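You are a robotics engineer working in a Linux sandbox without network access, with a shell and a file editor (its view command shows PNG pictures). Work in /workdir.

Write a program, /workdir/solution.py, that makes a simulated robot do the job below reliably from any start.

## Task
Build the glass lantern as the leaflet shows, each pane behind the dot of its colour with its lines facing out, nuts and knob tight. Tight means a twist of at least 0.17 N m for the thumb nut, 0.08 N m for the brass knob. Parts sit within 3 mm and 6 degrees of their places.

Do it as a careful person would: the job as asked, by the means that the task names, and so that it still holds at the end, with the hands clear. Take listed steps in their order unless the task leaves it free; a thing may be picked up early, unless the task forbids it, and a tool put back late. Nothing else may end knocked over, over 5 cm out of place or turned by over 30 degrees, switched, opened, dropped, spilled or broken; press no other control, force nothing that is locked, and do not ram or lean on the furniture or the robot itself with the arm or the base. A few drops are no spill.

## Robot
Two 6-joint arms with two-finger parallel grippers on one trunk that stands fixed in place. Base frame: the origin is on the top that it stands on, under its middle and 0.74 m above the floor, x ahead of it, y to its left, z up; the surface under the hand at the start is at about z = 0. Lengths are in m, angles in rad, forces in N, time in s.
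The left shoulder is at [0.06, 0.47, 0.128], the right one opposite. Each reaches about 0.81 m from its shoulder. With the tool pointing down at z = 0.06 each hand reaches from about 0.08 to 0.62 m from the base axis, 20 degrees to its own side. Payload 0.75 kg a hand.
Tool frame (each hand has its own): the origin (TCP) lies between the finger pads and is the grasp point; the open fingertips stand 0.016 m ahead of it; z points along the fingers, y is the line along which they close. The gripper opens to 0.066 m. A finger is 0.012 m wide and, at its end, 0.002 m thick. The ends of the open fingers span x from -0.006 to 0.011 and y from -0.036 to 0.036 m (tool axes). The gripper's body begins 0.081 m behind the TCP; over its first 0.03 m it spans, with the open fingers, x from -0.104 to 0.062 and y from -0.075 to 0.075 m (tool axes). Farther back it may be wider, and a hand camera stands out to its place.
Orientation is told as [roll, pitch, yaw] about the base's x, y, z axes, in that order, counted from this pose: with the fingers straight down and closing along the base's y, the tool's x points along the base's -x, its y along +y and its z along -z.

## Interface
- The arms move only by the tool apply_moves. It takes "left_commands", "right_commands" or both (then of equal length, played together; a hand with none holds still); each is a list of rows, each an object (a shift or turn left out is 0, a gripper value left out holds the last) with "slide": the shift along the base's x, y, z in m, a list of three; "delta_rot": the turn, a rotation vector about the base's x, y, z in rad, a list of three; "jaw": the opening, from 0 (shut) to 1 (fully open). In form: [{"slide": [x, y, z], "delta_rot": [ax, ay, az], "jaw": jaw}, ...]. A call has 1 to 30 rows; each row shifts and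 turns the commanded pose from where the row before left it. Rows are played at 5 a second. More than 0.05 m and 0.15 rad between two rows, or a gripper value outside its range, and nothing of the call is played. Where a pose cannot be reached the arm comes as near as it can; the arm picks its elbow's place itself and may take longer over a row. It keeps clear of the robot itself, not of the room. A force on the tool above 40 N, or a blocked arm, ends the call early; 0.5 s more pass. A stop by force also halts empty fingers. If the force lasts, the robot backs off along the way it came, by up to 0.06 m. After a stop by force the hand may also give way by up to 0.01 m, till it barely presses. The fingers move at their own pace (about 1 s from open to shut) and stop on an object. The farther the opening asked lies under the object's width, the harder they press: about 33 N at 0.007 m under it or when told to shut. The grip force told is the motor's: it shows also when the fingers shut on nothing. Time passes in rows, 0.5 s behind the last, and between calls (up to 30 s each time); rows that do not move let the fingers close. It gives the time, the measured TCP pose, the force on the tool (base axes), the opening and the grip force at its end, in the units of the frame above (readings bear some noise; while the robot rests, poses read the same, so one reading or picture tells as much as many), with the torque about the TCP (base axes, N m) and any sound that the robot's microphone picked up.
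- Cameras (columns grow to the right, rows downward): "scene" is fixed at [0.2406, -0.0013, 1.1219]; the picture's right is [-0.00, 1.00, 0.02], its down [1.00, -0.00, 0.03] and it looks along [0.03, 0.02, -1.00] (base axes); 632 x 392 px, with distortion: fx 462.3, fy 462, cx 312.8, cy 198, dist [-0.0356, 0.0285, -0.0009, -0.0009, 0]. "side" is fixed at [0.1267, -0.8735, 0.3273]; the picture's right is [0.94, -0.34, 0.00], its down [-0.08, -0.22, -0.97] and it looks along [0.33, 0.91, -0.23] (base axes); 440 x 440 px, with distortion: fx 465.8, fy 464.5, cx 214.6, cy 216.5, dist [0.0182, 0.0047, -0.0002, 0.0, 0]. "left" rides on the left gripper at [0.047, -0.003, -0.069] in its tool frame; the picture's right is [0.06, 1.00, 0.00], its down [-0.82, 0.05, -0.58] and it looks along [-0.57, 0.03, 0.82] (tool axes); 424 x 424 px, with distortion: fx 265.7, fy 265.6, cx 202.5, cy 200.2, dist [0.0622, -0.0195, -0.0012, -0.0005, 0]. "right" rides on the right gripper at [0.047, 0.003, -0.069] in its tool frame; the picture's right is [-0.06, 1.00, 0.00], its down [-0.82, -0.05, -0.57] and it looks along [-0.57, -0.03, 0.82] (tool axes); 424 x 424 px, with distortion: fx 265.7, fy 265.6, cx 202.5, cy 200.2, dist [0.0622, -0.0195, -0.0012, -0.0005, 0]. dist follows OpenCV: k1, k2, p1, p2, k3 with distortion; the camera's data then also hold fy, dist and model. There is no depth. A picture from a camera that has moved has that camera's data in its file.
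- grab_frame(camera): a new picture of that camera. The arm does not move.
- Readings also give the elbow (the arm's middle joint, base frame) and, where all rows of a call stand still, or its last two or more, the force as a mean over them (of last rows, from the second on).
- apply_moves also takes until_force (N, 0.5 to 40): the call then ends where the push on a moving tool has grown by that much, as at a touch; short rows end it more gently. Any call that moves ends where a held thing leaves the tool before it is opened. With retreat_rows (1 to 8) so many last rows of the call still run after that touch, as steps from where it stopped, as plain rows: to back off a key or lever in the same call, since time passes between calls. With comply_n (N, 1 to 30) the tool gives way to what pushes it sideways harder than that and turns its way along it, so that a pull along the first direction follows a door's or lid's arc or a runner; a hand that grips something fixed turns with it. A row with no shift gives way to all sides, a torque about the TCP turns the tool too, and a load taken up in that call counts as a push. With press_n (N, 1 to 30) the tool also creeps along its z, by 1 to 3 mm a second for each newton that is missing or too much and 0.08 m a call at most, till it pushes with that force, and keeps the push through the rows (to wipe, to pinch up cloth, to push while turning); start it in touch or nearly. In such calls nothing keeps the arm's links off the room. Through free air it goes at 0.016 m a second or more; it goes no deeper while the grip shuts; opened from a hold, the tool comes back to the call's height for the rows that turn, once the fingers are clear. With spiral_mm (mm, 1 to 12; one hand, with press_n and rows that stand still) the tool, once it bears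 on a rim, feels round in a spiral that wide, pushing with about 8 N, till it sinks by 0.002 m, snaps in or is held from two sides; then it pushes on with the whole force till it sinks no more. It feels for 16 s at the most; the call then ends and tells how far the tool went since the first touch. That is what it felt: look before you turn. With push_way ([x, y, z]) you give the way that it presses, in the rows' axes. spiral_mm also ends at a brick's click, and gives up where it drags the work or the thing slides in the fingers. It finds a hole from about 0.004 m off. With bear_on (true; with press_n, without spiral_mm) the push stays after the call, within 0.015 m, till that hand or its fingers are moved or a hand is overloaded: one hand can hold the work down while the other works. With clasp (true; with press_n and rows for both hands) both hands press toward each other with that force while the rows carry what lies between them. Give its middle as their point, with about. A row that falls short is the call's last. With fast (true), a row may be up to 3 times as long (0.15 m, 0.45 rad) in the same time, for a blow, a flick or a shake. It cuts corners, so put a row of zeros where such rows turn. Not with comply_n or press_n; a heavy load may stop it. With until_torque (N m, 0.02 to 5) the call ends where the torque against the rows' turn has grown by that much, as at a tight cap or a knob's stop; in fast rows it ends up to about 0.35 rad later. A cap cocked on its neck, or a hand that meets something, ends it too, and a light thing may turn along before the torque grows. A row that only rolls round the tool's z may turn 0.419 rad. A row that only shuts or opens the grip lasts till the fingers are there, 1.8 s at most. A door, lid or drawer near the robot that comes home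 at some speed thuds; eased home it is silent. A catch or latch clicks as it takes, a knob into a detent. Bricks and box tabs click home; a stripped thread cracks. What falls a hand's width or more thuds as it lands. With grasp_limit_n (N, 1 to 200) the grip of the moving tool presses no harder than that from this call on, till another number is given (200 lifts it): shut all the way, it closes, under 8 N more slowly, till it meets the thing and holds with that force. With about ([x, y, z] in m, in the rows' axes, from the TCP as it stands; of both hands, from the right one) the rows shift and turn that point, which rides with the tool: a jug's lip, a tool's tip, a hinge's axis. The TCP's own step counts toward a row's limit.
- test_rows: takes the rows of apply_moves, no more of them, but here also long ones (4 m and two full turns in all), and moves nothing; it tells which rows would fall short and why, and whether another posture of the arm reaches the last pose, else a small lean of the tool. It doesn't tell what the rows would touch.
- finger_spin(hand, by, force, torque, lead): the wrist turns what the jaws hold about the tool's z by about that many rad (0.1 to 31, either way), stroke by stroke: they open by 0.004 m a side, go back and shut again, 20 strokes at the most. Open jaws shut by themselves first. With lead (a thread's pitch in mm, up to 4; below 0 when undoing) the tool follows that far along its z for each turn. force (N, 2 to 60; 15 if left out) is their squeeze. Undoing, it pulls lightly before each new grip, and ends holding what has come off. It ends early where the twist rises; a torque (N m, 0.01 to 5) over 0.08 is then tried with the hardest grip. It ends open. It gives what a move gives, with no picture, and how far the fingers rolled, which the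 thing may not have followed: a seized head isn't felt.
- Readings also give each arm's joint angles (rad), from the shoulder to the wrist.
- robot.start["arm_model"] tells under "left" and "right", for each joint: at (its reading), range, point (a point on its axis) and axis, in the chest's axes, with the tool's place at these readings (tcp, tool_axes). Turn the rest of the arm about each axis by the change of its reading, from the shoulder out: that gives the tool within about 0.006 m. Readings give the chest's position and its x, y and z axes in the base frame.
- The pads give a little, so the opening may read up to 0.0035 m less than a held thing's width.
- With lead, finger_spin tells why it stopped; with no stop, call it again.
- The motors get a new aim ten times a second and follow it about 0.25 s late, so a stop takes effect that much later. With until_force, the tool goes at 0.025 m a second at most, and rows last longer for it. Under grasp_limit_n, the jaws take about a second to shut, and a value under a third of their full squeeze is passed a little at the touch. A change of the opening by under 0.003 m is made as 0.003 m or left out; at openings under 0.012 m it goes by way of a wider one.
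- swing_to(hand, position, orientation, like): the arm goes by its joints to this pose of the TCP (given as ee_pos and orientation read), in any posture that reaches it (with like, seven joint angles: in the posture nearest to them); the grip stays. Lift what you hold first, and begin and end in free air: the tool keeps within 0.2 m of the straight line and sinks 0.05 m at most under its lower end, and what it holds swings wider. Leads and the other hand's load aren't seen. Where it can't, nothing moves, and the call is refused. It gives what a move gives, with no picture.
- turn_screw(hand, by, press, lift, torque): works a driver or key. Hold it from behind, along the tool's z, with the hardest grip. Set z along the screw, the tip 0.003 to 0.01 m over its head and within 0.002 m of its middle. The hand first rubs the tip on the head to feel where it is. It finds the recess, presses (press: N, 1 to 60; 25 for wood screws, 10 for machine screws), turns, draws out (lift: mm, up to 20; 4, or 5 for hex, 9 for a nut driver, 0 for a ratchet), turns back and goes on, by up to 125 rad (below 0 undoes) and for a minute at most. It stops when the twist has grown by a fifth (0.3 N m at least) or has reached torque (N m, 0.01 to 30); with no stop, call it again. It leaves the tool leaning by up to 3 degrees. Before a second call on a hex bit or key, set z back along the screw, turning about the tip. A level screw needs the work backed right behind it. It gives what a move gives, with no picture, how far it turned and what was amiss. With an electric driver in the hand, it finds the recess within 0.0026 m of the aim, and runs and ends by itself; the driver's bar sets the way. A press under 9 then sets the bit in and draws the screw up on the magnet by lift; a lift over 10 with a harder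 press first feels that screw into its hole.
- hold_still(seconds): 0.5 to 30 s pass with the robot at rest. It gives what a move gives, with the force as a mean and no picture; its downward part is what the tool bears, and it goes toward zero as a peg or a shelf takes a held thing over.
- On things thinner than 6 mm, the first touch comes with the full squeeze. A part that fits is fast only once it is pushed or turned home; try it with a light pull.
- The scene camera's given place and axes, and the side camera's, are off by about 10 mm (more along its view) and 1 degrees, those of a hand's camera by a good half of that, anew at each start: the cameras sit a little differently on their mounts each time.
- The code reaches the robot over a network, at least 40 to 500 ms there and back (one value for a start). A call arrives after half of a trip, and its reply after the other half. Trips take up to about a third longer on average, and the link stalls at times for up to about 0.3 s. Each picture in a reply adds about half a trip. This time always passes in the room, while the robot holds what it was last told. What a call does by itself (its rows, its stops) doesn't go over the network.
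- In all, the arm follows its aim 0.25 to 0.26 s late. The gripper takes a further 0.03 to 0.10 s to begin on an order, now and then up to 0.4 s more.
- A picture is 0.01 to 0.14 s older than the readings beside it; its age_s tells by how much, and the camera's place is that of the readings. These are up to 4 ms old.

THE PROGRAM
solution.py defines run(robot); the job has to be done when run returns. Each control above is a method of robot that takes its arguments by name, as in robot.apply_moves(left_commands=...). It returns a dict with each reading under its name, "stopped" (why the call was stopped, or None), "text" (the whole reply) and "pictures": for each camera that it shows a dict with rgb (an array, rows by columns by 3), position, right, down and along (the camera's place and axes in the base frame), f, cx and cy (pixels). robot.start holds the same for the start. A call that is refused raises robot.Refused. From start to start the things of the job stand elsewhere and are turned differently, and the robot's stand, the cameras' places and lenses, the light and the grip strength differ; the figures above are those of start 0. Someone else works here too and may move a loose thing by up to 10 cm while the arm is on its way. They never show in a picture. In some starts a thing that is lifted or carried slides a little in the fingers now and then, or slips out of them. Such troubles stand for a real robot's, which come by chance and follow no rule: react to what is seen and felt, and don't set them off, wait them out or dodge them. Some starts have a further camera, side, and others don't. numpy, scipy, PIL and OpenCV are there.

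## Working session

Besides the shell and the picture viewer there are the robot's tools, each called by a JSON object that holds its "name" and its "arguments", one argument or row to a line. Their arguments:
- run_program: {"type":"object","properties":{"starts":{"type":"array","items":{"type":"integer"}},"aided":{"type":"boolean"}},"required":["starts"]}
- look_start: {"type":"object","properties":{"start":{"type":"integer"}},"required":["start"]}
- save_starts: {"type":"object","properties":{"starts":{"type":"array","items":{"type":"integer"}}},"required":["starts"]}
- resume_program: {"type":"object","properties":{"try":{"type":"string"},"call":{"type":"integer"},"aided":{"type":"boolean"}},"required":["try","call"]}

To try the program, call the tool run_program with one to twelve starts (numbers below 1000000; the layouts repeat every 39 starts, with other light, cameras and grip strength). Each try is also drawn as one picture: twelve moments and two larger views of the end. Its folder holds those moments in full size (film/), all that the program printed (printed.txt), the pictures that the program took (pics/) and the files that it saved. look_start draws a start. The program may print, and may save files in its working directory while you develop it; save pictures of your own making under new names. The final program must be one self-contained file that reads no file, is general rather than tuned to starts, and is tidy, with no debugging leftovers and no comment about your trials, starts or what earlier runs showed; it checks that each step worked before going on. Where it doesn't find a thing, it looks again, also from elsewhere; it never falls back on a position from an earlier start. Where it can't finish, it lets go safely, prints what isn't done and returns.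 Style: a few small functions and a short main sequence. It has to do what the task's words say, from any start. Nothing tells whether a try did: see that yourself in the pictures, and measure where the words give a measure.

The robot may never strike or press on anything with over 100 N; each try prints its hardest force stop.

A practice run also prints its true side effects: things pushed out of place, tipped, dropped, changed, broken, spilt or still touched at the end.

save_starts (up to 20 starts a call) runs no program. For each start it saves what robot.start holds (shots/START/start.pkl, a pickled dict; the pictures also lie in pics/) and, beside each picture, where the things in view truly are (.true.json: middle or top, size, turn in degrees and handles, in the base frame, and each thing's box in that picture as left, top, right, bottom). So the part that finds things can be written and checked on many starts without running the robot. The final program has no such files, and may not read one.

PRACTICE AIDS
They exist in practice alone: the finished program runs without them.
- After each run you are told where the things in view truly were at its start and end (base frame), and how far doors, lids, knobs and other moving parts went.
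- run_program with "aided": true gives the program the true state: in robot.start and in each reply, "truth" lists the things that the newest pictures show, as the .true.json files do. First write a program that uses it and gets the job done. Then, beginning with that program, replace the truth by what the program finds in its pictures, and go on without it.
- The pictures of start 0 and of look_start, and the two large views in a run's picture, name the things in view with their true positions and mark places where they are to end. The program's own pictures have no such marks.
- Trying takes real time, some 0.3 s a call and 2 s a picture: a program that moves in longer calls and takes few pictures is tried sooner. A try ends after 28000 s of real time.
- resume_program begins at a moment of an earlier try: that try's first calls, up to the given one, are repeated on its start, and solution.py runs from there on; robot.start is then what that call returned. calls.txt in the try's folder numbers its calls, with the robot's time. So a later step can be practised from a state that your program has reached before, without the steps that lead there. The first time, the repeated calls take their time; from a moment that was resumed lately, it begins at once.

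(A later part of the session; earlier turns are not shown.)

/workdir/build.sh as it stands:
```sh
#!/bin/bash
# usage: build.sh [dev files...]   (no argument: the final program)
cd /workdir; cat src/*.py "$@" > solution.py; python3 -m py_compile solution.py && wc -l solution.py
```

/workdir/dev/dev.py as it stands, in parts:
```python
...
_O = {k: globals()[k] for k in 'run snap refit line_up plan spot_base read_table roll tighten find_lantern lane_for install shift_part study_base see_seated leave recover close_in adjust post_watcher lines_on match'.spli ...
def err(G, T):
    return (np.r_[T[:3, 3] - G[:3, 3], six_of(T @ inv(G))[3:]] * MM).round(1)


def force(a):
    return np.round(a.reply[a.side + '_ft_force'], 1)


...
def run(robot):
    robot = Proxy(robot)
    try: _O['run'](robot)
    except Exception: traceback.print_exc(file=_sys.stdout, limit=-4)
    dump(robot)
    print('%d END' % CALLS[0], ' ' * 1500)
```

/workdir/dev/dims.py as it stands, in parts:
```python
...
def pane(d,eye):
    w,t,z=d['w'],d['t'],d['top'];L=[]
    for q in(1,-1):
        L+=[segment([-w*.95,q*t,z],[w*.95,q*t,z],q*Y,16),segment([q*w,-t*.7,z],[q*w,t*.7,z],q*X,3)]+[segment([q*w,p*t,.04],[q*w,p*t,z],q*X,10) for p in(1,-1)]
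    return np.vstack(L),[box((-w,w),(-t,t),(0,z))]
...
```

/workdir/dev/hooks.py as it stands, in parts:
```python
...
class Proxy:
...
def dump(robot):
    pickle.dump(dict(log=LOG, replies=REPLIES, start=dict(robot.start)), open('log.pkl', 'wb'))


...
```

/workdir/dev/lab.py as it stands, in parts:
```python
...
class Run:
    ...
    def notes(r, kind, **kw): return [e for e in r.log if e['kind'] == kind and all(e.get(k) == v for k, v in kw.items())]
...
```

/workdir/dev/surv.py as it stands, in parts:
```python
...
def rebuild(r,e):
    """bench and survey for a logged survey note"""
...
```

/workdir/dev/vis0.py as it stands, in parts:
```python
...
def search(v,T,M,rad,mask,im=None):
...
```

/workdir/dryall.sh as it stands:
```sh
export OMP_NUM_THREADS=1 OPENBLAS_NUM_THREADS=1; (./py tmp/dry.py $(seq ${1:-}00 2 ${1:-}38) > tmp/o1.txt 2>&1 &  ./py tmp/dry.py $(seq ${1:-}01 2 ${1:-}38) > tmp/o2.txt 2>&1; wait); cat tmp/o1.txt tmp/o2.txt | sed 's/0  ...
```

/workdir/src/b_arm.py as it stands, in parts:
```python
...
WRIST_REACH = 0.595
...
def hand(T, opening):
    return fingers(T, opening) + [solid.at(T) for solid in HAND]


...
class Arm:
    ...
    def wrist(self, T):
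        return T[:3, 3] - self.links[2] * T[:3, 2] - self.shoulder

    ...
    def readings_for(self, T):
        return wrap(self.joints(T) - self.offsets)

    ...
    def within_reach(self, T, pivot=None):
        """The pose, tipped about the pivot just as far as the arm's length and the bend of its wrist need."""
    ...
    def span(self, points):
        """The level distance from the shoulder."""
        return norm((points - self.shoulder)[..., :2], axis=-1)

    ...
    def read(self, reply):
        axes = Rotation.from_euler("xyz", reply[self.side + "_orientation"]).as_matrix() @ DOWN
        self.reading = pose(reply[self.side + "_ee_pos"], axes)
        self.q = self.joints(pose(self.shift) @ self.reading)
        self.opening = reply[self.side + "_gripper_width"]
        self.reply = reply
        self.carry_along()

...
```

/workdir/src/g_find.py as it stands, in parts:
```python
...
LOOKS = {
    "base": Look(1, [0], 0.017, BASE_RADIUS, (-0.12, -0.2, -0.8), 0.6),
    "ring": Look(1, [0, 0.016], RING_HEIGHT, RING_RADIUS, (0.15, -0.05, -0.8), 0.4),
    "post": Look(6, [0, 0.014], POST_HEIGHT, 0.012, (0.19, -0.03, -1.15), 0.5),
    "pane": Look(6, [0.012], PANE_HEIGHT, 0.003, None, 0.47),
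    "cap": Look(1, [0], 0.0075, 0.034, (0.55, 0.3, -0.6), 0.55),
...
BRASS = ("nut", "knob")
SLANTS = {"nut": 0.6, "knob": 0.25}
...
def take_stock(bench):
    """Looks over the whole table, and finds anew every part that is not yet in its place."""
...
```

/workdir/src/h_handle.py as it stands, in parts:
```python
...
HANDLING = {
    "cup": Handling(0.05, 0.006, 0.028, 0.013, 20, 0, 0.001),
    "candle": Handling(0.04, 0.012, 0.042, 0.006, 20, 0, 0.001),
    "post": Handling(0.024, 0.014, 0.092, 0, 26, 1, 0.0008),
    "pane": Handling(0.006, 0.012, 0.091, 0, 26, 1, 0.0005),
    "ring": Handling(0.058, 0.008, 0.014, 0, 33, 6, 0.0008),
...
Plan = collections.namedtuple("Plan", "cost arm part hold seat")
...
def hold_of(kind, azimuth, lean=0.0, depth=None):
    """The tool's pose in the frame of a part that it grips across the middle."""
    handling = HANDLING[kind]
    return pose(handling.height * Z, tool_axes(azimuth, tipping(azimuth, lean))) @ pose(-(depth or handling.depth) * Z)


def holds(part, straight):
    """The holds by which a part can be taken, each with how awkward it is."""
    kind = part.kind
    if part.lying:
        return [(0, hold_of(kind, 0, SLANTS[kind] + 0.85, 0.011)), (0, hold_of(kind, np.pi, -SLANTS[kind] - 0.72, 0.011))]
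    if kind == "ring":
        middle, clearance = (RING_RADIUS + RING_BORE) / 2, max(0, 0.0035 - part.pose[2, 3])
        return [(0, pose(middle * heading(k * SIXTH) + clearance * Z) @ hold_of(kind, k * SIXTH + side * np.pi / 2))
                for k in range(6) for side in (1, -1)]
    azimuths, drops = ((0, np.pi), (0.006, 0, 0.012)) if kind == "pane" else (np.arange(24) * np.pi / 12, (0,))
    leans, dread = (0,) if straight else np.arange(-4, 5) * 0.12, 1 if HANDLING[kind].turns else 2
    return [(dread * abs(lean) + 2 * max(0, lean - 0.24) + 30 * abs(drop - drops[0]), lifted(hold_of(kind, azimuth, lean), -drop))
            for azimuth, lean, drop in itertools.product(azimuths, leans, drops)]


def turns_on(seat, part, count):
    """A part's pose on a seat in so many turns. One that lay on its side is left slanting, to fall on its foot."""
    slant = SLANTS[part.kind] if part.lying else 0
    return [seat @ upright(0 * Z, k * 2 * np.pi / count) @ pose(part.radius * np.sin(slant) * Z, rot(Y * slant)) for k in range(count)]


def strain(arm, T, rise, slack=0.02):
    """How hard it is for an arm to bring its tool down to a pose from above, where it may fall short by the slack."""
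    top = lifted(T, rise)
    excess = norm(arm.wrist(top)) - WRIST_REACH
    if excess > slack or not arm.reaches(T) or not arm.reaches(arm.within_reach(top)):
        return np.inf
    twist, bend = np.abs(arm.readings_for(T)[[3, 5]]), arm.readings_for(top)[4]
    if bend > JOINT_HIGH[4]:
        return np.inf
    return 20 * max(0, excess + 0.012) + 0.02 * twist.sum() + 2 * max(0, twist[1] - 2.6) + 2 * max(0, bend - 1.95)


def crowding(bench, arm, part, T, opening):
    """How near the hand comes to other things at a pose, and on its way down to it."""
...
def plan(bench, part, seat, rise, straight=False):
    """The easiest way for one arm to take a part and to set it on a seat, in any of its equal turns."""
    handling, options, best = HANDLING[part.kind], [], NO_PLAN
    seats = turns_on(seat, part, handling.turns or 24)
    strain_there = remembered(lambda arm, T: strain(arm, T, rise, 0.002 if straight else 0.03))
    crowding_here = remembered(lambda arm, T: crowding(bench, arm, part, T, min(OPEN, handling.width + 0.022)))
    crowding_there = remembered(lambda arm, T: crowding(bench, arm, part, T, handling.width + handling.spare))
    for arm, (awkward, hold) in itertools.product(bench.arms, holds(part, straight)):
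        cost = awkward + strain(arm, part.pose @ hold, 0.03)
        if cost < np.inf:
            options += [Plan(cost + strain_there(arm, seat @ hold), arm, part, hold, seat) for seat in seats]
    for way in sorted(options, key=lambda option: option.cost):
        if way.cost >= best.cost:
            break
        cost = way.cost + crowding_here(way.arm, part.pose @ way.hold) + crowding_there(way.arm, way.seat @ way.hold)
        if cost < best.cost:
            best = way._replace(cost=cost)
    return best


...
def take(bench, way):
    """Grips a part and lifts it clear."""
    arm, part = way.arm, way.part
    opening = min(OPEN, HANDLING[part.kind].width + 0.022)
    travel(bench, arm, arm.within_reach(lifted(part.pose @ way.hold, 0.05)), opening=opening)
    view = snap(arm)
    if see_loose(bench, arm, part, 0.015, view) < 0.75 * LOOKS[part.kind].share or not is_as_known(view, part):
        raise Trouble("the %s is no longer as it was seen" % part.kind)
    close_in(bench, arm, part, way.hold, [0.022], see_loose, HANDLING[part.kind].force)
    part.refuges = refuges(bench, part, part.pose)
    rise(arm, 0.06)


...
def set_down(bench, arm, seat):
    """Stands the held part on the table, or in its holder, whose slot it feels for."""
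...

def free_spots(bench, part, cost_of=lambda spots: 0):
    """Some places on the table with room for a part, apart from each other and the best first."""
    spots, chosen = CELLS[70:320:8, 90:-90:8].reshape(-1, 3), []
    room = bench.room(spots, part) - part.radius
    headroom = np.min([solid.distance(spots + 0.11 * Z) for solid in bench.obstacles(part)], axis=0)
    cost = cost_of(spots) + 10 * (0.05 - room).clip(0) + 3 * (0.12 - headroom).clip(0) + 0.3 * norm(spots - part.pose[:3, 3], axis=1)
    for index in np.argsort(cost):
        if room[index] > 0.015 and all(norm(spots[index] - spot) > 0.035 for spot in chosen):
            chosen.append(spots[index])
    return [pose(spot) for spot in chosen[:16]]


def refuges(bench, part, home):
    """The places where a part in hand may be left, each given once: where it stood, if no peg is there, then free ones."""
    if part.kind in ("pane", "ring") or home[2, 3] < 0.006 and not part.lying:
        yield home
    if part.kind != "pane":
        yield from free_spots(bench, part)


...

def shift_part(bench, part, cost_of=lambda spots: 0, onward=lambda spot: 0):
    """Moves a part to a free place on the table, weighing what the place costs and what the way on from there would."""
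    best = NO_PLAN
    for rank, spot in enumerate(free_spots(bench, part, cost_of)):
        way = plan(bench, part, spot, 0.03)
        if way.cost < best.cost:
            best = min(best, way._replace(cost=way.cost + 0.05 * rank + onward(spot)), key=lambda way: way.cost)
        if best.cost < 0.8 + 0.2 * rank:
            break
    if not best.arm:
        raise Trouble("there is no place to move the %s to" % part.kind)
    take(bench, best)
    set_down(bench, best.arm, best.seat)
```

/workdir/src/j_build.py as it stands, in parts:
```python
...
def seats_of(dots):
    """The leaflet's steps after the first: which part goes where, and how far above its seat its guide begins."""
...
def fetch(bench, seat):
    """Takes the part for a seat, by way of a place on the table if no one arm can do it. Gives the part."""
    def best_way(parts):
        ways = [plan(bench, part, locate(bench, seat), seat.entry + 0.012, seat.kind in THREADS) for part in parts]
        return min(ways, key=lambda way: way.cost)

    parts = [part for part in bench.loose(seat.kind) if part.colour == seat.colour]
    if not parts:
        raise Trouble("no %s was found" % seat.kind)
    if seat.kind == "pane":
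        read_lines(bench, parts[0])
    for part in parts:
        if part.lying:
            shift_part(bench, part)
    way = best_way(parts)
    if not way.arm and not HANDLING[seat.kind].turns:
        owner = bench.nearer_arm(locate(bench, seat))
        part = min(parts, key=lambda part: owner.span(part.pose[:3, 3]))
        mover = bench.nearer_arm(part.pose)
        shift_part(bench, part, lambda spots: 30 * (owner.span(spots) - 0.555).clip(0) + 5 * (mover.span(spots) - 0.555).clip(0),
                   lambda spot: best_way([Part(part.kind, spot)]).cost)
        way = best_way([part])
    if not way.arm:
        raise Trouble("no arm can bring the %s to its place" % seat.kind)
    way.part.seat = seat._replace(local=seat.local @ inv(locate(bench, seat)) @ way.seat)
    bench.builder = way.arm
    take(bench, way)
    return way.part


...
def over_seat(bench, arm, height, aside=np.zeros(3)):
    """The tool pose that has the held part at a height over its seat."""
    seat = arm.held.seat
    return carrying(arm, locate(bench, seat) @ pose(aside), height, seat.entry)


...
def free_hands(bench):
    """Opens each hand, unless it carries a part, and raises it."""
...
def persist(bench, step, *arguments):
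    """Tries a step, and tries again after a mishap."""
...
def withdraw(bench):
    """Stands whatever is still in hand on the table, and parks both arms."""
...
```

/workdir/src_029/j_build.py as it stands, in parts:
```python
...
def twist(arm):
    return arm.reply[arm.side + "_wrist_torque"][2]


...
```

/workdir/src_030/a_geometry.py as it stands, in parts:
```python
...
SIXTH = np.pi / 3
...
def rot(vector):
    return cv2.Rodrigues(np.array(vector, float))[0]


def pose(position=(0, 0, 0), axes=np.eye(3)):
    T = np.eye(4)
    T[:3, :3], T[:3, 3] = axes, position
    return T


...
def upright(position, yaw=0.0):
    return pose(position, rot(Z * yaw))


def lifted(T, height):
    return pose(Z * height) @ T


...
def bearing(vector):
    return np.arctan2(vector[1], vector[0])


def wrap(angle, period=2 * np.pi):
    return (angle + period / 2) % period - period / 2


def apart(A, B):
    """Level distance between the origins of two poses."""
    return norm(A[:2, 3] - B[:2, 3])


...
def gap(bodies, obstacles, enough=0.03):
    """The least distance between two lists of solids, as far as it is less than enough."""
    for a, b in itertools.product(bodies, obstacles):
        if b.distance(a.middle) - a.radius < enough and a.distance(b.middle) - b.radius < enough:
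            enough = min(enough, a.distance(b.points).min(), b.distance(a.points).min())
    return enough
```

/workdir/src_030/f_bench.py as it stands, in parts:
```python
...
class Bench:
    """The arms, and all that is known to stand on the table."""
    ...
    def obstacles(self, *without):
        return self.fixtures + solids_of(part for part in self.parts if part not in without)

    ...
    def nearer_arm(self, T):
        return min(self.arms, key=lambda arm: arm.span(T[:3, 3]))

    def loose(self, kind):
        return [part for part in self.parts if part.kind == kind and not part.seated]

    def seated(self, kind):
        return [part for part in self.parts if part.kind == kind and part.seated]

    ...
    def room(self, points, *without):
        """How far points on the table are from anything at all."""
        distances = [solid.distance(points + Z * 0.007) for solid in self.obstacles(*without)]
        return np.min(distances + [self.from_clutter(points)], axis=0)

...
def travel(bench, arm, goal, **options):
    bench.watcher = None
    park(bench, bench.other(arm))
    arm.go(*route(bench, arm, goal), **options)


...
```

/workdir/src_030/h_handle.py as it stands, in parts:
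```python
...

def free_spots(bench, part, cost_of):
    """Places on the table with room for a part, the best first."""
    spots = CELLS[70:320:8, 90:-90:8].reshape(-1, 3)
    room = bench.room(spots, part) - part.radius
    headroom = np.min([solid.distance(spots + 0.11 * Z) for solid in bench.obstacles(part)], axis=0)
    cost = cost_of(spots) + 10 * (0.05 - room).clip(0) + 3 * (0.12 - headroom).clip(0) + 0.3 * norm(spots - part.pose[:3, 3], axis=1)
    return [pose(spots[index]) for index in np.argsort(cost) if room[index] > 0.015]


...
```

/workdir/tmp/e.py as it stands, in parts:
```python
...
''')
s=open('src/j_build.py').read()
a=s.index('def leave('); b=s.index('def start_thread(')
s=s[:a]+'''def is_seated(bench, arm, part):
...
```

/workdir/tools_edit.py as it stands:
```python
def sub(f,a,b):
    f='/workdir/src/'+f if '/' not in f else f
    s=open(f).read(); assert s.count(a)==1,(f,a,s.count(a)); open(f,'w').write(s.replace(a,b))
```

```bash
cd /workdir && cat > tmp/a.py <<'EOF'
import sys; sys.argv=sys.argv[:1]
import dev.dry as d
from dev.lab import *
p0=s.plan
def plan(b,part,seat,rise,straight=False):
    w=p0(b,part,seat,rise,straight)
    if not w.arm and part.kind=='pane':
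        arm=b.arms[1]
        for aw,h in holds(part,straight):
            a,bb=part.pose@h,seat@h; top=lifted(bb,rise)
            c=strain(arm,bb,rise,.045)
            if c<9 and arm.readings_for(bb)[5]>0: print('%.2f %.3f'%(h[2,0],h[2,3]),round(c,2),np.round([gap(hand(arm.within_reach(lifted(bb,z)),.018),b.obstacles(part),.015) for z in (0,.05,.1,.15)],4),round(norm(arm.wrist(top))-WRIST_REACH,3))
        sys.exit()
    return w
s.plan=plan
d.dry(36)
EOF
./py tmp/a.py | grep -v "^ *0 " | tail -22; grep -A22 "plan pane blue" runs/028_start75/printed.txt | cut -c1-110 | grep -v fit | head -16
```

```text
missing {}
0.46 0.085 0.95 [-0.0008  0.015   0.015   0.015 ] 0.03
0.46 0.091 1.02 [0.0009 0.015  0.015  0.015 ] 0.032
0.46 0.079 0.88 [-0.0016  0.0139  0.015   0.015 ] 0.027
0.35 0.085 1.06 [0.0004 0.015  0.015  0.015 ] 0.034
0.35 0.091 1.13 [0.0027 0.015  0.015  0.015 ] 0.036
0.35 0.079 0.99 [-0.0006  0.015   0.015   0.015 ] 0.031
0.24 0.085 1.16 [0.0039 0.015  0.015  0.015 ] 0.037
0.24 0.091 1.24 [0.0042 0.015  0.015  0.015 ] 0.04
0.24 0.079 1.09 [0.0008 0.015  0.015  0.015 ] 0.034
0.12 0.085 1.25 [0.0043 0.015  0.015  0.015 ] 0.04
0.12 0.091 1.33 [0.0065 0.015  0.015  0.015 ] 0.043
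0.12 0.079 1.18 [0.0043 0.015  0.015  0.015 ] 0.037
0.00 0.085 1.33 [0.0068 0.015  0.015  0.015 ] 0.043
0.00 0.079 1.26 [0.0047 0.015  0.015  0.015 ] 0.04
-0.12 0.079 1.33 [0.0043 0.015  0.015  0.015 ] 0.042
  705 plan pane blue right cost 1.30 lean -0.12 q5 -1.80 -> -1.06  (0.1s)
  712 grip pane opening 0.0053 off -0.2 -0.4 1.0 
  716 WATCH left d 0.225 dip 0.29 skew -0.99 along 0.25 lean 0.76 (3.3s)
  718 M hover 0.48/109 L 0.69/1211 off 0.9 -2.2 133.2 -0.4 tilt 5.1 -2.0 | part -0.2 0.9 -0.3 | base 0.1 -0.4 
  721 M line_up 0.54/102 L 0.73/1035 off 0.3 -0.3 102.8 -0.1 tilt 3.2 0.3 | part -0.4 -0.2 0.9 | base 0.3 0.1 
  721 LINED probe [0. 0.] off [ 0.33 -0.32  1.43] turn -0.1 tilt [3.2 0.3] [-2.9 -9.3 -3.2]
  724 M lower 0.54/90 L 0.74/1003 off 0.8 -0.3 90.8 -0.3 tilt 3.1 0.1 | part 0.0 0.3 -0.9 | base -0.1 -0.2 -0.
  727 M lower 0.49/84 L 0.74/923 off -1.1 -0.2 66.4 -0.2 tilt -0.1 0.0 | part 0.1 0.3 0.3 | base 0.7 -0.2 0.6 
  730 M lower 0.46/58 L 0.67/757 off -0.6 5.0 24.1 0.2 tilt 2.5 -1.0 | part 1.0 -0.4 0.2 | base 0.5 -0.2 0.4 -
  730 M lower 0.65/57 L 0.67/774 off -19.6 4.9 18.4 1.0 tilt 14.4 9.0 | part 0.2 0.1 0.1 | base 0.0 0.0 0.0 -0
  733 M lower 0.50/64 L 0.67/708 off 0.4 5.0 15.5 0.1 tilt 3.1 -1.2 | part -0.1 -0.6 -0.5 | base 0.1 0.5 0.2 -
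  736 M lower 0.64/63 L 0.64/706 off 0.3 5.2 15.0 -0.1 tilt 3.3 -0.8 | part -0.4 0.1 -0.0 | base -0.1 0.4 0.5 
Trouble: the blue pane sticks
737 RECOVER
741 ---- blue pane
  744 WATCH left d 0.226 dip 0.30 skew -0.99 along 0.27 lean 0.76 (3.6s)
```

```bash
cd /workdir && cat > tmp/b.py <<'EOF'
import glob,re,numpy as np
rows=[]
for f in sorted(glob.glob('runs/02[89]_*/printed.txt')+glob.glob('runs/03*/printed.txt')):
    t=open(f).read()
    for blk in re.split(r'\n\d+ ---- ',t)[1:]:
        if 'pane' not in blk.split('\n')[0]: continue
        m=re.search(r'plan pane \w+ (\w+) cost ([\d.]+) lean (-?[\d.]+)',blk)
        if not m: continue
        L=re.findall(r'LINED.*tilt \[ *(-?[\d.]+) +(-?[\d.]+) *\]',blk)
        rows.append((float(m[2]),float(m[3]),len(L),round(float(np.hypot(*map(float,L[0]))),1) if L else -1,len(re.findall(' M lower',blk)),'T' if 'Trouble' in blk else '',f[5:17].strip('/pr')))
rows.sort()
print(len(rows)); print([r for r in rows if r[0]<.85 and (r[2]>1 or r[5])])
for r in rows:
    if r[0]>=.85: print(*r,end=' | ')
EOF
./py tmp/b.py
```

```text
119
[(0.28, 0.0, 0, -1, 0, 'T', '028_start76'), (0.39, 0.0, 2, 0.3, 4, '', '029_start97'), (0.39, 0.0, 2, 0.6, 4, '', '029_start96'), (0.59, 0.0, 3, 0.1, 5, '', '029_start97'), (0.64, 0.0, 18, 0.1, 18, 'T', '030_start107'), (0.65, 0.0, 4, 0.1, 7, '', '029_start89'), (0.65, 0.0, 18, 0.3, 18, 'T', '030_start107')]
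0.85 -0.12 1 0.2 3  028_start48 | 0.85 0.0 1 0.1 3  030_start111 | 0.85 0.0 1 0.8 3  029_start91 | 0.86 0.0 1 0.4 3  030_start110 | 0.87 0.0 1 0.2 3  029_start93 | 0.88 0.0 1 0.0 3  029_start97 | 0.88 0.0 1 0.2 6  029_start97 | 0.89 0.0 1 0.1 3  030_start104 | 0.89 0.0 1 0.3 3  029_start92 | 0.9 0.0 1 0.2 3  030_start99 | 0.98 0.0 1 2.2 3  028_start48 | 0.99 0.0 1 0.1 3  030_start108 | 1.0 0.0 1 1.4 3  029_start91 | 1.01 0.0 1 1.3 3  028_start80 | 1.02 0.0 1 0.8 3  029_start96 | 1.02 0.0 1 1.3 3  030_start111 | 1.13 0.0 1 1.9 3  030_start110 | 1.17 0.0 1 2.2 3  029_start86 | 1.17 0.0 1 2.2 3  029_start90 | 1.3 -0.12 1 3.2 6 T 028_start75 | 1.3 0.0 1 0.2 3  028_start67 | 1.33 0.0 1 4.9 3  028_start43 | 1.45 0.0 1 5.4 3  028_start43 | 
```

```bash
cd /workdir && cat > tmp/e1.py <<'EOF'
from tools_edit import sub
H='src/h_handle.py'
sub(H,'''    return 20 * max(0, excess + 0.012) + 0.02 * twist.sum() + 2 * max(0, twist[1] - 2.6) + 2 * max(0, bend - 1.95)
''','''    stretch = 20 * max(0, excess + 0.012) + 100 * max(0, excess - 0.03)
    return stretch + 0.02 * twist.sum() + 2 * max(0, twist[1] - 2.6) + 2 * max(0, bend - 1.95)
''')
sub(H,'0.002 if straight else 0.03))','0.002 if straight else 0.042))')
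EOF
./py tmp/e1.py; ./build.sh dev/hooks.py dev/dev.py
timeout 570 bash dryall.sh 1
```

```text
2217 solution.py
100 22s nut knob calls 1035;102 27s nut nut knob calls 1118;106 32s cup candle knob nut nut nut calls 1346;110 25s nut nut calls 1078;116 28s cup nut knob calls 1178;118 20s cup nut calls 1011;122 25s nut knob calls 1119;124 22s nut nut calls 1078;128 24s cup nut knob calls 1148;130 22s cup nut knob calls 1078;134 24s cup nut nut calls 1175;136 26s nut calls 1130;138 28s nut calls 1134;103 30s nut nut nut knob calls 1247;105 23s candle nut knob calls 1057;107 32s nut nut knob calls 1136;109 26s candle nut calls 1192;113 28s knob nut nut calls 1211;117 24s nut nut knob calls 1087;119 25s nut knob calls 1185;123 26s nut nut knob calls 1168;125 29s candle nut nut knob calls 1223;131 21s nut knob calls 1103;135 21s nut calls 1049;137 23s nut calls 1087;
104 25s cup Trouble: there is no place to move the nut to Trouble: there is no place to move the nut to Trouble: there is no place to move the nut to Trouble: there is no place to move the nut to Trouble: there is no place to move the nut to Trouble: there is no place to move the nut to Not done: thumb nut 3, cap, knob calls 1326
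108 23s Trouble: there is no place to move the nut to Trouble: there is no place to move the nut to Trouble: there is no place to move the nut to Trouble: there is no place to move the nut to Trouble: there is no place to move the nut to Trouble: there is no place to move the nut to Not done: thumb nut 3, cap, knob calls 1329
112 26s nut Trouble: there is no place to move the nut to Trouble: there is no place to move the nut to Trouble: there is no place to move the nut to Trouble: there is no place to move the nut to Trouble: there is no place to move the nut to Trouble: there is no place to move the nut to Not done: thumb nut 3, cap, knob calls 1311
114 12s candle Trouble: there is no place to put the post down Trouble: there is no place to put the post down Trouble: there is no place to put the post down Trouble: there is no place to put the post down Trouble: there is no place to put the post down Trouble: there is no place to put the post down Not done: post 4, post 5, post 6, red pane, orange pane, yellow pane, green pane, blue pane, purp
120 38s knob nut Trouble: there is no place to move the knob to Trouble: there is no place to move the knob to Trouble: there is no place to move the knob to Trouble: there is no place to move the knob to Trouble: there is no place to move the knob to Trouble: there is no place to move the knob to Not done: knob calls 1436
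126 27s candle nut Trouble: there is no place to move the knob to Trouble: there is no place to move the knob to Trouble: there is no place to move the knob to Trouble: there is no place to move the knob to Trouble: there is no place to move the knob to Trouble: there is no place to move the knob to Not done: knob calls 1397
132 22s Trouble: there is no place to move the nut to Trouble: there is no place to move the nut to Trouble: there is no place to move the nut to Trouble: there is no place to move the nut to Trouble: there is no place to move the nut to Trouble: there is no place to move the nut to Not done: thumb nut 3, cap, knob calls 1306
101 29s nut nut nut Trouble: there is no place to move the knob to Trouble: there is no place to move the knob to Trouble: there is no place to move the knob to Trouble: there is no place to move the knob to Trouble: there is no place to move the knob to Trouble: there is no place to move the knob to Not done: knob calls 1329
```

```bash
cd /workdir && grep "Tr\|UNR" tmp/o3.txt | cut -c1-90 | tail -n +9; for n in 104 108 112 132 120 126 101; do grep "0 moved" tmp/dry$n.txt | tail -1; done; grep -h "0 moved.* 0.0$\|moved.*e-1" tmp/dry1??.txt | wc -l; cat > tmp/a.py <<'EOF'
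import sys; N=int(sys.argv[1]); sys.argv=sys.argv[:1]
import dev.dry as d
from dev.lab import *
p0=s.plan; pa=s.put_away
def plan(b,part,seat,rise,straight=False):
    w=p0(b,part,seat,rise,straight)
    if not w.arm and part.lying:
        for arm in b.arms:
            for aw,h in holds(part,straight):
                a=part.pose@h
                print('X',arm.side,round(strain(arm,a,.03),2),round(crowding(b,arm,part,a,.047),2),arm.readings_for(a).round(2),round(norm(arm.wrist(a)),3),np.round([strain(arm,S@h,.03) for S in turns_on(seat,part,8)],1))
        sys.exit()
    return w
def put_away(b,arm):
    try: pa(b,arm)
    except Trouble:
        part=arm.held
        for spot in free_spots(b,part): print('X',arm.side,spot[:2,3],min((round(strain(arm,S@inv(arm.grip),.05),2),round(crowding(b,arm,part,S@inv(arm.grip),.038),2)) for S in turns_on(spot,part,12)))
        sys.exit()
s.plan=plan; s.put_away=put_away
d.dry(N)
EOF
for n in 104 108 120 126 114; do echo $n; ./py tmp/a.py $n | grep "^X" | head -8; done
```

```text
111 27s nut nut Trouble: there is no place to move the knob to Trouble: there is no place 
115 25s nut Trouble: there is no place to move the nut to Trouble: there is no place to mo
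121 23s nut Trouble: there is no place to move the nut to Trouble: there is no place to mo
127 21s nut Trouble: there is no place to move the nut to Trouble: there is no place to mo
129 24s cup nut nut Trouble: there is no place to move the knob to Trouble: there is no pl
133 41s cup nut nut Trouble: there is no place to move the knob to Trouble: there is no pl
  0 moved nut [0.1203 0.3544 0.012 ] 6.123233995736766e-17
  0 moved nut [0.1618 0.3598 0.012 ] 6.123233995736766e-17
  0 moved nut [0.1401 0.3364 0.012 ] 6.123233995736765e-17
  0 moved nut [0.1327 0.3211 0.012 ] 6.123233995736765e-17
  0 moved knob [ 0.1033 -0.2101  0.012 ] 6.123233995736766e-17
  0 moved knob [ 0.6529 -0.338   0.012 ] 6.123233995736766e-17
  0 moved knob [ 0.4911 -0.105   0.012 ] 6.123233995736766e-17
32
104
X left inf 0.52 [-1.13 -0.17  2.51  0.02  0.92  0.14] 0.188 [0.2 0.5 inf 0.7 0.3 inf inf inf]
X left inf 0.0 [-1.15 -0.06  2.44  0.04  1.01 -3.03] 0.209 [ 0.  0.  0.  0.  0. inf inf inf]
X right inf 1.01 [1.48 1.45 0.   0.04 1.57 2.77] 0.801 [inf inf  0. inf inf inf inf inf]
X right inf 0.54 [ 1.47  1.46  0.    0.09  1.45 -0.39] 0.775 [inf inf inf inf inf inf inf inf]
108
X left inf inf [-0.89 -0.38  2.64  0.05  0.77  2.79] 0.15 [0.1 0.4 0.9 0.8 0.3 0.1 inf 0.2]
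X left inf inf [-0.98 -0.5   2.72  0.15  0.7  -0.51] 0.128 [0. 0. 0. 0. 0. 0. 0. 0.]
X right inf 0.0 [ 1.48  1.46  0.   -0.11  1.74 -1.1 ] 0.856 [inf inf  0. inf inf inf inf inf]
X right inf 0.57 [ 1.51  1.47  0.   -0.22  1.79  2.05] 0.869 [inf inf inf inf inf inf inf inf]
120
X left inf inf [-1.39  1.32  0.26 -0.34  1.23 -2.31] 0.601 [inf inf inf inf inf inf inf inf]
X left 0.1 inf [-1.36  1.2   0.56 -0.5   1.01  0.99] 0.583 [inf inf inf inf inf inf inf inf]
X right 0.01 inf [1.28 0.49 1.8  0.14 1.3  0.23] 0.376 [0.4 0.1 0.1 0.1 0.9 0.5 0.1 0.1]
X right 0.72 inf [ 1.26  0.58  1.72  0.16  1.43 -2.93] 0.396 [inf  0.  0.  0.  0.  0.  0.  0.]
126
X left inf inf [-0.94  1.51  0.   -0.    2.11 -0.01] 1.117 [inf inf inf inf inf inf inf inf]
X left inf inf [-0.94  1.52  0.   -0.    2.22  3.13] 1.14 [inf inf inf inf inf inf inf inf]
X right inf inf [0.06 1.46 0.   0.42 1.92 1.09] 0.665 [inf 0.1 0.1 inf inf inf 0.1 0.1]
X right inf inf [ 0.03  1.49  0.    0.53  1.97 -2.04] 0.677 [inf 0.1 0.  inf inf inf 0.  0. ]
114
X left [ 0.43  -0.044] (inf, 0.0)
X left [ 0.414 -0.108] (inf, 0.0)
X left [ 0.446 -0.076] (inf, 0.0)
X left [ 0.478 -0.028] (inf, 0.0)
X left [ 0.446 -0.124] (inf, 0.0)
X left [ 0.478 -0.092] (inf, 0.0)
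X left [ 0.494 -0.06 ] (inf, 0.0)
X left [0.51  0.004] (inf, 0.0)
```

```bash
cd /workdir && cat > tmp/e1.py <<'EOF'
from tools_edit import sub
H='src/h_handle.py'
sub(H,'''        return [(0, hold_of(kind, 0, SLANTS[kind] + 0.85, 0.011)), (0, hold_of(kind, np.pi, -SLANTS[kind] - 0.72, 0.011))]
''','''        return [(less, hold_of(kind, azimuth, np.cos(azimuth) * (SLANTS[kind] + most - less), 0.011))
                for azimuth, most in ((0, 0.85), (np.pi, 0.72)) for less in (0, 0.15, 0.3)]
''')
sub(H,'def free_spots(bench, part, cost_of=lambda spots: 0):','def free_spots(bench, part, cost_of):')
sub(H,'''def refuges(bench, part, home):''','''def stretch_of(arm):
    """A cost for places on the table, which grows where the arm must stretch."""
    return lambda spots: 10 * (arm.span(spots) - 0.5).clip(0)


def refuges(bench, arm, part, home):''')
sub(H,'yield from free_spots(bench, part)','yield from free_spots(bench, part, stretch_of(arm))')
sub(H,'refuges(bench, part, part.pose)','refuges(bench, arm, part, part.pose)')
sub(H,'def shift_part(bench, part, cost_of=lambda spots: 0, onward','def shift_part(bench, part, cost_of, onward')
sub('src/j_build.py','''            shift_part(bench, part)
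''','''            shift_part(bench, part, stretch_of(bench.nearer_arm(part.pose)))
''')
EOF
./py tmp/e1.py; ./build.sh dev/hooks.py dev/dev.py; timeout 570 bash dryall.sh 1 | cut -c1-900 | head -1;  grep "Tr\|UNR" tmp/o3.txt | cut -c1-90
```

```text
2223 solution.py
100 20s nut knob calls 1035;102 25s nut nut knob calls 1118;104 22s cup nut calls 1124;106 29s cup candle knob nut nut nut calls 1347;110 24s nut nut calls 1080;116 27s cup nut knob calls 1180;118 21s cup nut calls 1011;122 26s nut knob calls 1123;128 27s cup nut knob calls 1145;130 24s cup nut knob calls 1078;134 26s cup nut nut calls 1175;136 28s nut calls 1132;138 30s nut calls 1130;103 28s nut nut nut knob calls 1244;105 22s candle nut knob calls 1058;107 29s nut nut knob calls 1136;109 26s candle nut calls 1197;113 28s knob nut nut calls 1211;117 25s nut nut knob calls 1086;119 30s nut knob calls 1186;123 29s nut nut knob calls 1167;125 31s candle nut nut knob calls 1223;131 24s nut knob calls 1103;135 23s nut calls 1049;137 25s nut calls 1087;
108 22s Trouble: there is no place to move the nut to Trouble: there is no place to move t
112 24s nut Trouble: there is no place to move the nut to Trouble: there is no place to mo
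114 26s candle nut Trouble: there is no place to move the nut to Trouble: there is no plac
120 72s knob nut Trouble: there is no place to move the knob to Trouble: there is no place
124 25s Trouble: there is no place to move the nut to Trouble: there is no place to move t
126 29s candle nut Trouble: there is no place to move the knob to Trouble: there is no pla
132 24s Trouble: there is no place to move the nut to Trouble: there is no place to move t
101 27s nut nut nut Trouble: there is no place to move the knob to Trouble: there is no pl
111 26s nut nut Trouble: there is no place to move the knob to Trouble: there is no place 
115 25s nut Trouble: there is no place to move the nut to Trouble: there is no place to mo
121 26s nut Trouble: there is no place to move the nut to Trouble: there is no place to mo
127 26s nut nut Trouble: there is no place to move the knob to Trouble: there is no place 
129 27s cup nut nut Trouble: there is no place to move the knob to Trouble: there is no pl
133 77s cup nut nut Trouble: there is no place to move the knob to Trouble: there is no pl
```

```bash
cd /workdir; for n in 108 112 114 115 121 124 132 120 126 101 111 127 129 133; do echo -n "$n "; grep "0 moved" tmp/dry$n.txt | tail -1 | cut -c1-60; done; for n in 112 115 124 101 111 127 129; do echo $n; ./py tmp/a.py $n | grep "^X" | awk '{print}' | grep -v "^X [a-z]* inf.* [01]\.[6-9][0-9]* \[inf" | cut -c1-120 | head -6; done
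```

```text
108   0 moved nut [0.1618 0.3598 0.012 ] 6.123233995736766e-17
112   0 moved nut [0.1401 0.3364 0.012 ] 6.123233995736765e-17
114   0 moved nut [0.1355 0.3514 0.012 ] 6.123233995736766e-17
115   0 moved nut [0.0981 0.3246 0.012 ] 6.123233995736766e-17
121   0 moved nut [0.1011 0.3202 0.012 ] 6.123233995736766e-17
124   0 moved nut [0.1669 0.3456 0.012 ] 6.123233995736766e-17
132   0 moved nut [0.1327 0.3211 0.012 ] 6.123233995736765e-17
120   0 moved knob [ 0.1033 -0.2101  0.012 ] 6.123233995736766e-
126   0 moved knob [ 0.6529 -0.338   0.012 ] 6.123233995736766e-
101   0 moved knob [ 0.4911 -0.105   0.012 ] 6.123233995736766e-
111   0 moved knob [ 0.5485 -0.2188  0.012 ] 6.123233995736766e-
127   0 moved knob [ 0.4608 -0.1147  0.012 ] 6.123233995736766e-
129   0 moved knob [ 0.6049 -0.2566  0.012 ] 6.123233995736766e-
133   0 moved knob [ 0.0693 -0.1028  0.012 ] 6.123233995736766e-
112
X left inf inf [-1.18 -0.32  2.61  0.12  0.77  2.28] 0.16 [0.2 0.4 inf 0.8 0.3 0.2 inf inf]
X left inf inf [-1.38 -0.39  2.67  0.34  0.74  1.93] 0.14 [0.1 0.3 0.9 0.7 0.2 0.1 0.1 0.1]
X left inf inf [-1.64 -0.42  2.73  0.59  0.77  1.49] 0.123 [0.1 0.1 0.9 0.7 0.1 0.1 0.  0.1]
X left inf inf [-1.35 -0.39  2.67  0.3   0.74 -1.16] 0.143 [0.  0.  0.  0.  0.  0.  0.1 0. ]
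X left inf inf [-1.6  -0.42  2.73  0.55  0.76 -1.59] 0.125 [0.  0.  0.  0.  0.  0.  0.1 0. ]
X left inf inf [-1.89 -0.37  2.77  0.77  0.85 -2.04] 0.111 [0.  0.  0.  0.  0.  0.  0.1 0.1]
115
X left inf 0.4 [-1.13 -0.16  2.5  -0.13  0.87 -0.9 ] 0.19 [0.2 0.5 inf 0.7 0.3 inf inf inf]
X left inf 0.29 [-0.99 -0.07  2.45 -0.25  0.95 -0.68] 0.204 [0.1 0.3 inf 0.7 0.1 inf inf inf]
X left inf 0.15 [-0.88  0.04  2.4  -0.32  1.04 -0.53] 0.22 [0.1 0.2 inf 0.6 0.1 0.1 inf 0.1]
X left inf 0.32 [-1.   -0.08  2.46 -0.24  0.94  2.43] 0.202 [ 0.  0.  0.  0.  0. inf inf inf]
X left inf 0.16 [-0.89  0.03  2.41 -0.32  1.03  2.6 ] 0.218 [ 0.  0.  0.  0.  0.  0. inf inf]
X left inf 0.01 [-0.81  0.14  2.35 -0.37  1.13  2.72] 0.233 [ 0.  0.  0.  0.  0.  0. inf inf]
124
X left inf inf [-0.66 -0.2   2.53 -0.17  0.8  -1.58] 0.182 [0.2 0.5 inf 0.7 0.3 inf inf inf]
X left inf inf [-0.46 -0.18  2.54 -0.37  0.83 -1.24] 0.178 [0.1 0.3 inf 0.7 0.1 inf inf inf]
X left inf inf [-0.27 -0.12  2.55 -0.53  0.9  -0.94] 0.178 [0.1 0.2 inf 0.6 0.1 0.1 inf 0.1]
X left inf inf [-0.49 -0.19  2.54 -0.34  0.83  1.85] 0.179 [ 0.  0.  0.  0.  0. inf inf inf]
X left inf inf [-0.3  -0.13  2.55 -0.51  0.89  2.16] 0.177 [ 0.  0.  0.  0.  0.  0. inf inf]
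X left inf inf [-0.13 -0.03  2.54 -0.63  0.97  2.42] 0.18 [ 0.  0.  0.  0.  0.  0. inf inf]
101
X right inf 0.0 [0.65 1.46 0.   0.13 2.13 0.29] 0.677 [0.1 0.1 0.1 0.1 inf inf 0.1 0.1]
X right inf 0.0 [0.64 1.49 0.   0.18 2.25 0.3 ] 0.702 [0.1 0.1 0.1 0.1 inf inf 0.1 0.1]
X right inf 0.0 [0.64 1.52 0.   0.23 2.36 0.33] 0.724 [0.  0.  0.  0.1 inf 0.8 0.1 0. ]
X right inf 0.0 [ 0.64  1.52  0.    0.22  2.35 -2.82] 0.721 [0.1 0.1 0.  0.  inf 0.6 0.  0. ]
X right inf 0.0 [ 0.63  1.55  0.    0.28  2.46 -2.78] 0.742 [0.1 0.1 0.  0.  0.  0.  0.  0. ]
111
X left inf 0.0 [-0.92  1.54  0.   -0.18  2.36 -0.26] 1.005 [inf inf inf inf inf inf inf inf]
X left inf 0.0 [-0.92  1.53  0.   -0.18  2.34  2.88] 1.002 [inf inf inf inf inf inf inf inf]
X left inf 0.0 [-0.92  1.56  0.   -0.23  2.47  2.85] 1.023 [inf inf inf inf inf inf inf inf]
X right inf inf [0.3  1.35 0.2  0.41 1.82 1.09] 0.603 [0.1 0.1 0.1 0.1 inf inf 0.1 0.1]
X right inf inf [0.26 1.48 0.   0.56 1.97 1.14] 0.615 [0.1 0.1 0.1 0.1 inf inf 0.1 0.1]
X right inf inf [0.23 1.51 0.   0.69 2.02 1.15] 0.627 [0.  0.  0.  0.1 inf inf 0.1 0. ]
127
X right inf 0.0 [0.72 0.63 1.57 0.01 0.48 3.13] 0.429 [0.1 0.1 0.1 0.1 inf inf 0.2 0.1]
X right inf 0.0 [0.72 0.59 1.7  0.02 0.23 3.12] 0.4 [0.1 0.  0.1 0.1 inf inf 0.1 0.1]
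X right inf 0.0 [0.72 0.58 1.81 2.91 0.03 0.22] 0.374 [0.  0.  0.  0.1 inf inf 0.1 0. ]
X right inf 0.0 [ 0.72  0.6   1.68  0.02  0.26 -0.02] 0.404 [0.1 0.1 0.  0.  inf inf 0.  0. ]
X right inf 0.0 [ 0.72  0.58  1.8   0.52  0.01 -0.53] 0.377 [0.1 0.1 0.  0.  inf inf 0.  0. ]
X right inf 0.0 [ 0.72  0.6   1.89  3.11  0.25 -3.12] 0.354 [0.1 0.1 0.  0.  0.1 0.1 0.  0. ]
129
X right inf 0.0 [ 0.55  1.45  0.   -0.45  1.85 -1.28] 0.622 [0.1 0.1 0.1 0.1 inf inf 0.1 0.1]
X right inf 0.0 [ 0.59  1.48  0.   -0.59  1.89 -1.27] 0.631 [0.1 0.1 0.1 0.1 inf inf 0.1 0.1]
X right inf 0.0 [ 0.63  1.52  0.   -0.73  1.92 -1.27] 0.64 [0.  0.  0.  0.1 inf inf 0.1 0. ]
X right inf 0.0 [ 0.59  1.48  0.   -0.57  1.88  1.87] 0.63 [0.1 0.1 0.  0.  inf inf 0.  0. ]
X right inf 0.0 [ 0.62  1.51  0.   -0.71  1.92  1.87] 0.638 [0.1 0.1 0.  0.  inf inf 0.  0. ]
X right inf 0.0 [ 0.65  1.55  0.   -0.85  1.96  1.87] 0.647 [0.1 0.1 0.  0.  0.  0.  0.  0. ]
```

```bash
cd /workdir && cat > tmp/a.py <<'EOF'
from dev.surv import *
import os,time
D=sorted(os.path.basename(os.path.dirname(f)) for f in glob.glob('runs/0[23]*/log.pkl') if os.path.basename(os.path.dirname(f))>='028')
for d in D[int(sys.argv[1])::2]:
    r=Run(d)
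    for i,e in enumerate(r.notes('survey')):
        if i==0 and len(r.notes('survey'))>1 or 'found' not in e or i>3: continue
        b,S=rebuild(r,e); t=time.time()
        import io,contextlib
        with contextlib.redirect_stdout(io.StringIO()): s._O['read_table'](b,S)
        new=[p for p in b.parts if not p.seated]; old=list(e['found']); out=[]
        for p in new:
            m=[o for o in old if o[0]==p.kind and apart(o[1],p.pose)<.008]
            if not m: out.append('+%s%s(%d,%d,%d)'%(p.kind,'L'*int(p.lying),*p.pose[:3,3]*1e3)); continue
            o=m[0]; old=[x for x in old if x is not o]
            dz=(p.pose-o[1])[2,3]; dy=wrap(bearing(p.pose[:3,0])-bearing(o[1][:3,0]),np.pi if p.kind=='pane' else SIXTH if p.kind=='ring' else 2*np.pi)
            if abs(dz)>.005 or HANDLING[p.kind].turns and abs(dy)>.3 or p.colour!=o[2] or p.lying: out.append('~%s dz%.0f dy%.0f %s'%(p.kind,dz*1e3,np.degrees(dy),p.colour!=o[2]))
        out+=['-%s(%d,%d,%d)'%(o[0],*o[1][:3,3]*1e3) for o in old]
        miss={k:l.count-len(b.loose(k))-len(b.seated(k)) for k,l in LOOKS.items() if len(b.loose(k))+len(b.seated(k))!=l.count}
        print(d[1:3]+'_'+d[9:],e['call'],*out,miss or '',end='; ',flush=True)
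EOF
export OMP_NUM_THREADS=1 OPENBLAS_NUM_THREADS=1; (./py tmp/a.py 0 > tmp/o1.txt 2>&1 & ./py tmp/a.py 1 > tmp/o2.txt 2>&1; wait); cat tmp/o1.txt tmp/o2.txt
```

```text
Still running in the background as job /tmp/bash_jobs.1000/1c535b404cf5 (pid 13230).
```

```bash
cd /workdir && cat > dev/t1.py <<'EOF'


_feel = feel_down
def feel_down(arm, seat):
    ok = _feel(arm, seat); print('  %d FEEL' % CALLS[0], ok, *err(seat, arm.held.pose), force(arm)); return ok


def lay(bench, part):
    arm = bench.nearer_arm(part.pose); hold = hold_of(part.kind, 0, 0.85, 0.011)
    toppled = pose(0.012 * Z, rot(Y * np.pi / 2)) @ pose(-0.6 * LOOKS[part.kind].top * Z)
    cost = lambda T: strain(arm, T @ hold, 0.03) + crowding(bench, arm, part, T @ hold, 0.047)
    part.pose = min(turns_on(part.pose, part, 12), key=cost)
    seats = sorted([upright(part.pose[:3, 3] * [1, 1, 0], y) @ toppled for y in np.arange(12) * np.pi / 6], key=cost)
    print('LAY', part.kind, cost(part.pose), cost(seats[0]))
    take(bench, Plan(0, arm, part, hold, seats[0]))
    try: set_down(bench, arm, seats[0]); print('LAID BUT SEEN STANDING')
    except Trouble as t: print('laid:', t)


def attempt(bench, f, *a):
    try: f(bench, *a); return True
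    except Trouble as t:
        print('%d Trouble:' % CALLS[0], t); free_hands(bench)
        for arm in bench.arms:
            if arm.held: put_away(bench, arm)
        take_stock(bench)


def back(bench, seat):
    print('%d ---- back' % CALLS[0], seat.name); fetch(bench, seat); arm = bench.builder
    travel(bench, arm, over_seat(bench, arm, 0.15)); free_hands(bench); put_away(bench, arm)


def run(robot):
    robot = Proxy(robot)
    try:
        bench = Bench(robot); persist(bench, place_base); seats = seats_of(bench.dots)
        for kind in BRASS:
            part = min(bench.loose(kind), key=lambda p: p.pose[2, 3]); arm = bench.nearer_arm(part.pose)
            print('%d ---- lay' % CALLS[0], kind)
            if attempt(bench, shift_part, part, lambda s: 10 * abs(arm.span(s) - 0.42) + 10 * (0.09 - bench.room(s, part)).clip(0)): attempt(bench, lay, part)
        take_stock(bench)
        for kind in BRASS:
            for part in bench.loose(kind):
                if part.lying: print('%d ---- stand' % CALLS[0], kind); attempt(bench, shift_part, part, stretch_of(bench.nearer_arm(part.pose)))
        for seat in seats[8:12] + [seats[2], seats[14]]: attempt(bench, back, seat)
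        withdraw(bench)
    except Exception: traceback.print_exc(file=_sys.stdout, limit=-4)
    dump(robot); print('%d END' % CALLS[0], ' ' * 1500)
EOF
```

```text
(no output)
```

```bash
cat /tmp/bash_jobs.1000/1c535b404cf5/stdout; cd /workdir; ./build.sh dev/hooks.py dev/dev.py dev/t1.py
```

```text
28_43 263 ; 28_43 1036 ; 28_43 1114 ; 28_67 182 ; 28_67 286 ; 28_67 450 ; 28_76 229 ; 28_76 781 {'pane': 1}; 29_86 234 ; 29_86 1004 ; 29_86 1146 ; 29_90 248 +post(291,250,15) ; 29_90 500 ; 29_90 1221 ; 29_92 248 ; 29_92 1109 ; 29_92 1240 ; 29_96 177 ; 29_96 281 {'post': 1}; 29_96 441 ; 30_101 230 ; 30_101 1410 ; 30_107 233 ~post dz-0 dy120 False ; 30_107 982 ; 30_109 213 +post(296,211,13) ; 30_109 287 ; 30_109 527 ; 30_111 270 +post(332,277,12) +post(214,198,12) +post(281,309,13) +post(247,253,12) ; 30_111 401 +post(291,147,13) +post(234,170,13) ; 30_111 619 ; 28_48 263 ; 28_48 1143 ; 28_48 1221 ; 28_75 185 +nutL(143,133,9) ; 28_75 288 +nutL(143,134,11) ; 28_75 418 +nutL(143,134,11) ; 28_80 248 ; 28_80 1493 ; 28_80 1577 ; 29_89 213 ; 29_89 1002 ; 29_91 249 ; 29_91 1074 ; 29_91 1187 ; 29_93 213 ; 29_93 1169 ; 29_93 1400 ; 29_97 212 ; 29_97 1059 ; 29_97 1478 ; 30_104 230 +post(235,215,13) +post(293,230,14) {'pane': 1}; 30_104 574 ; 30_108 250 ; 30_108 324 ; 30_110 214 ; 30_99 230 ; 2272 solution.py
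```

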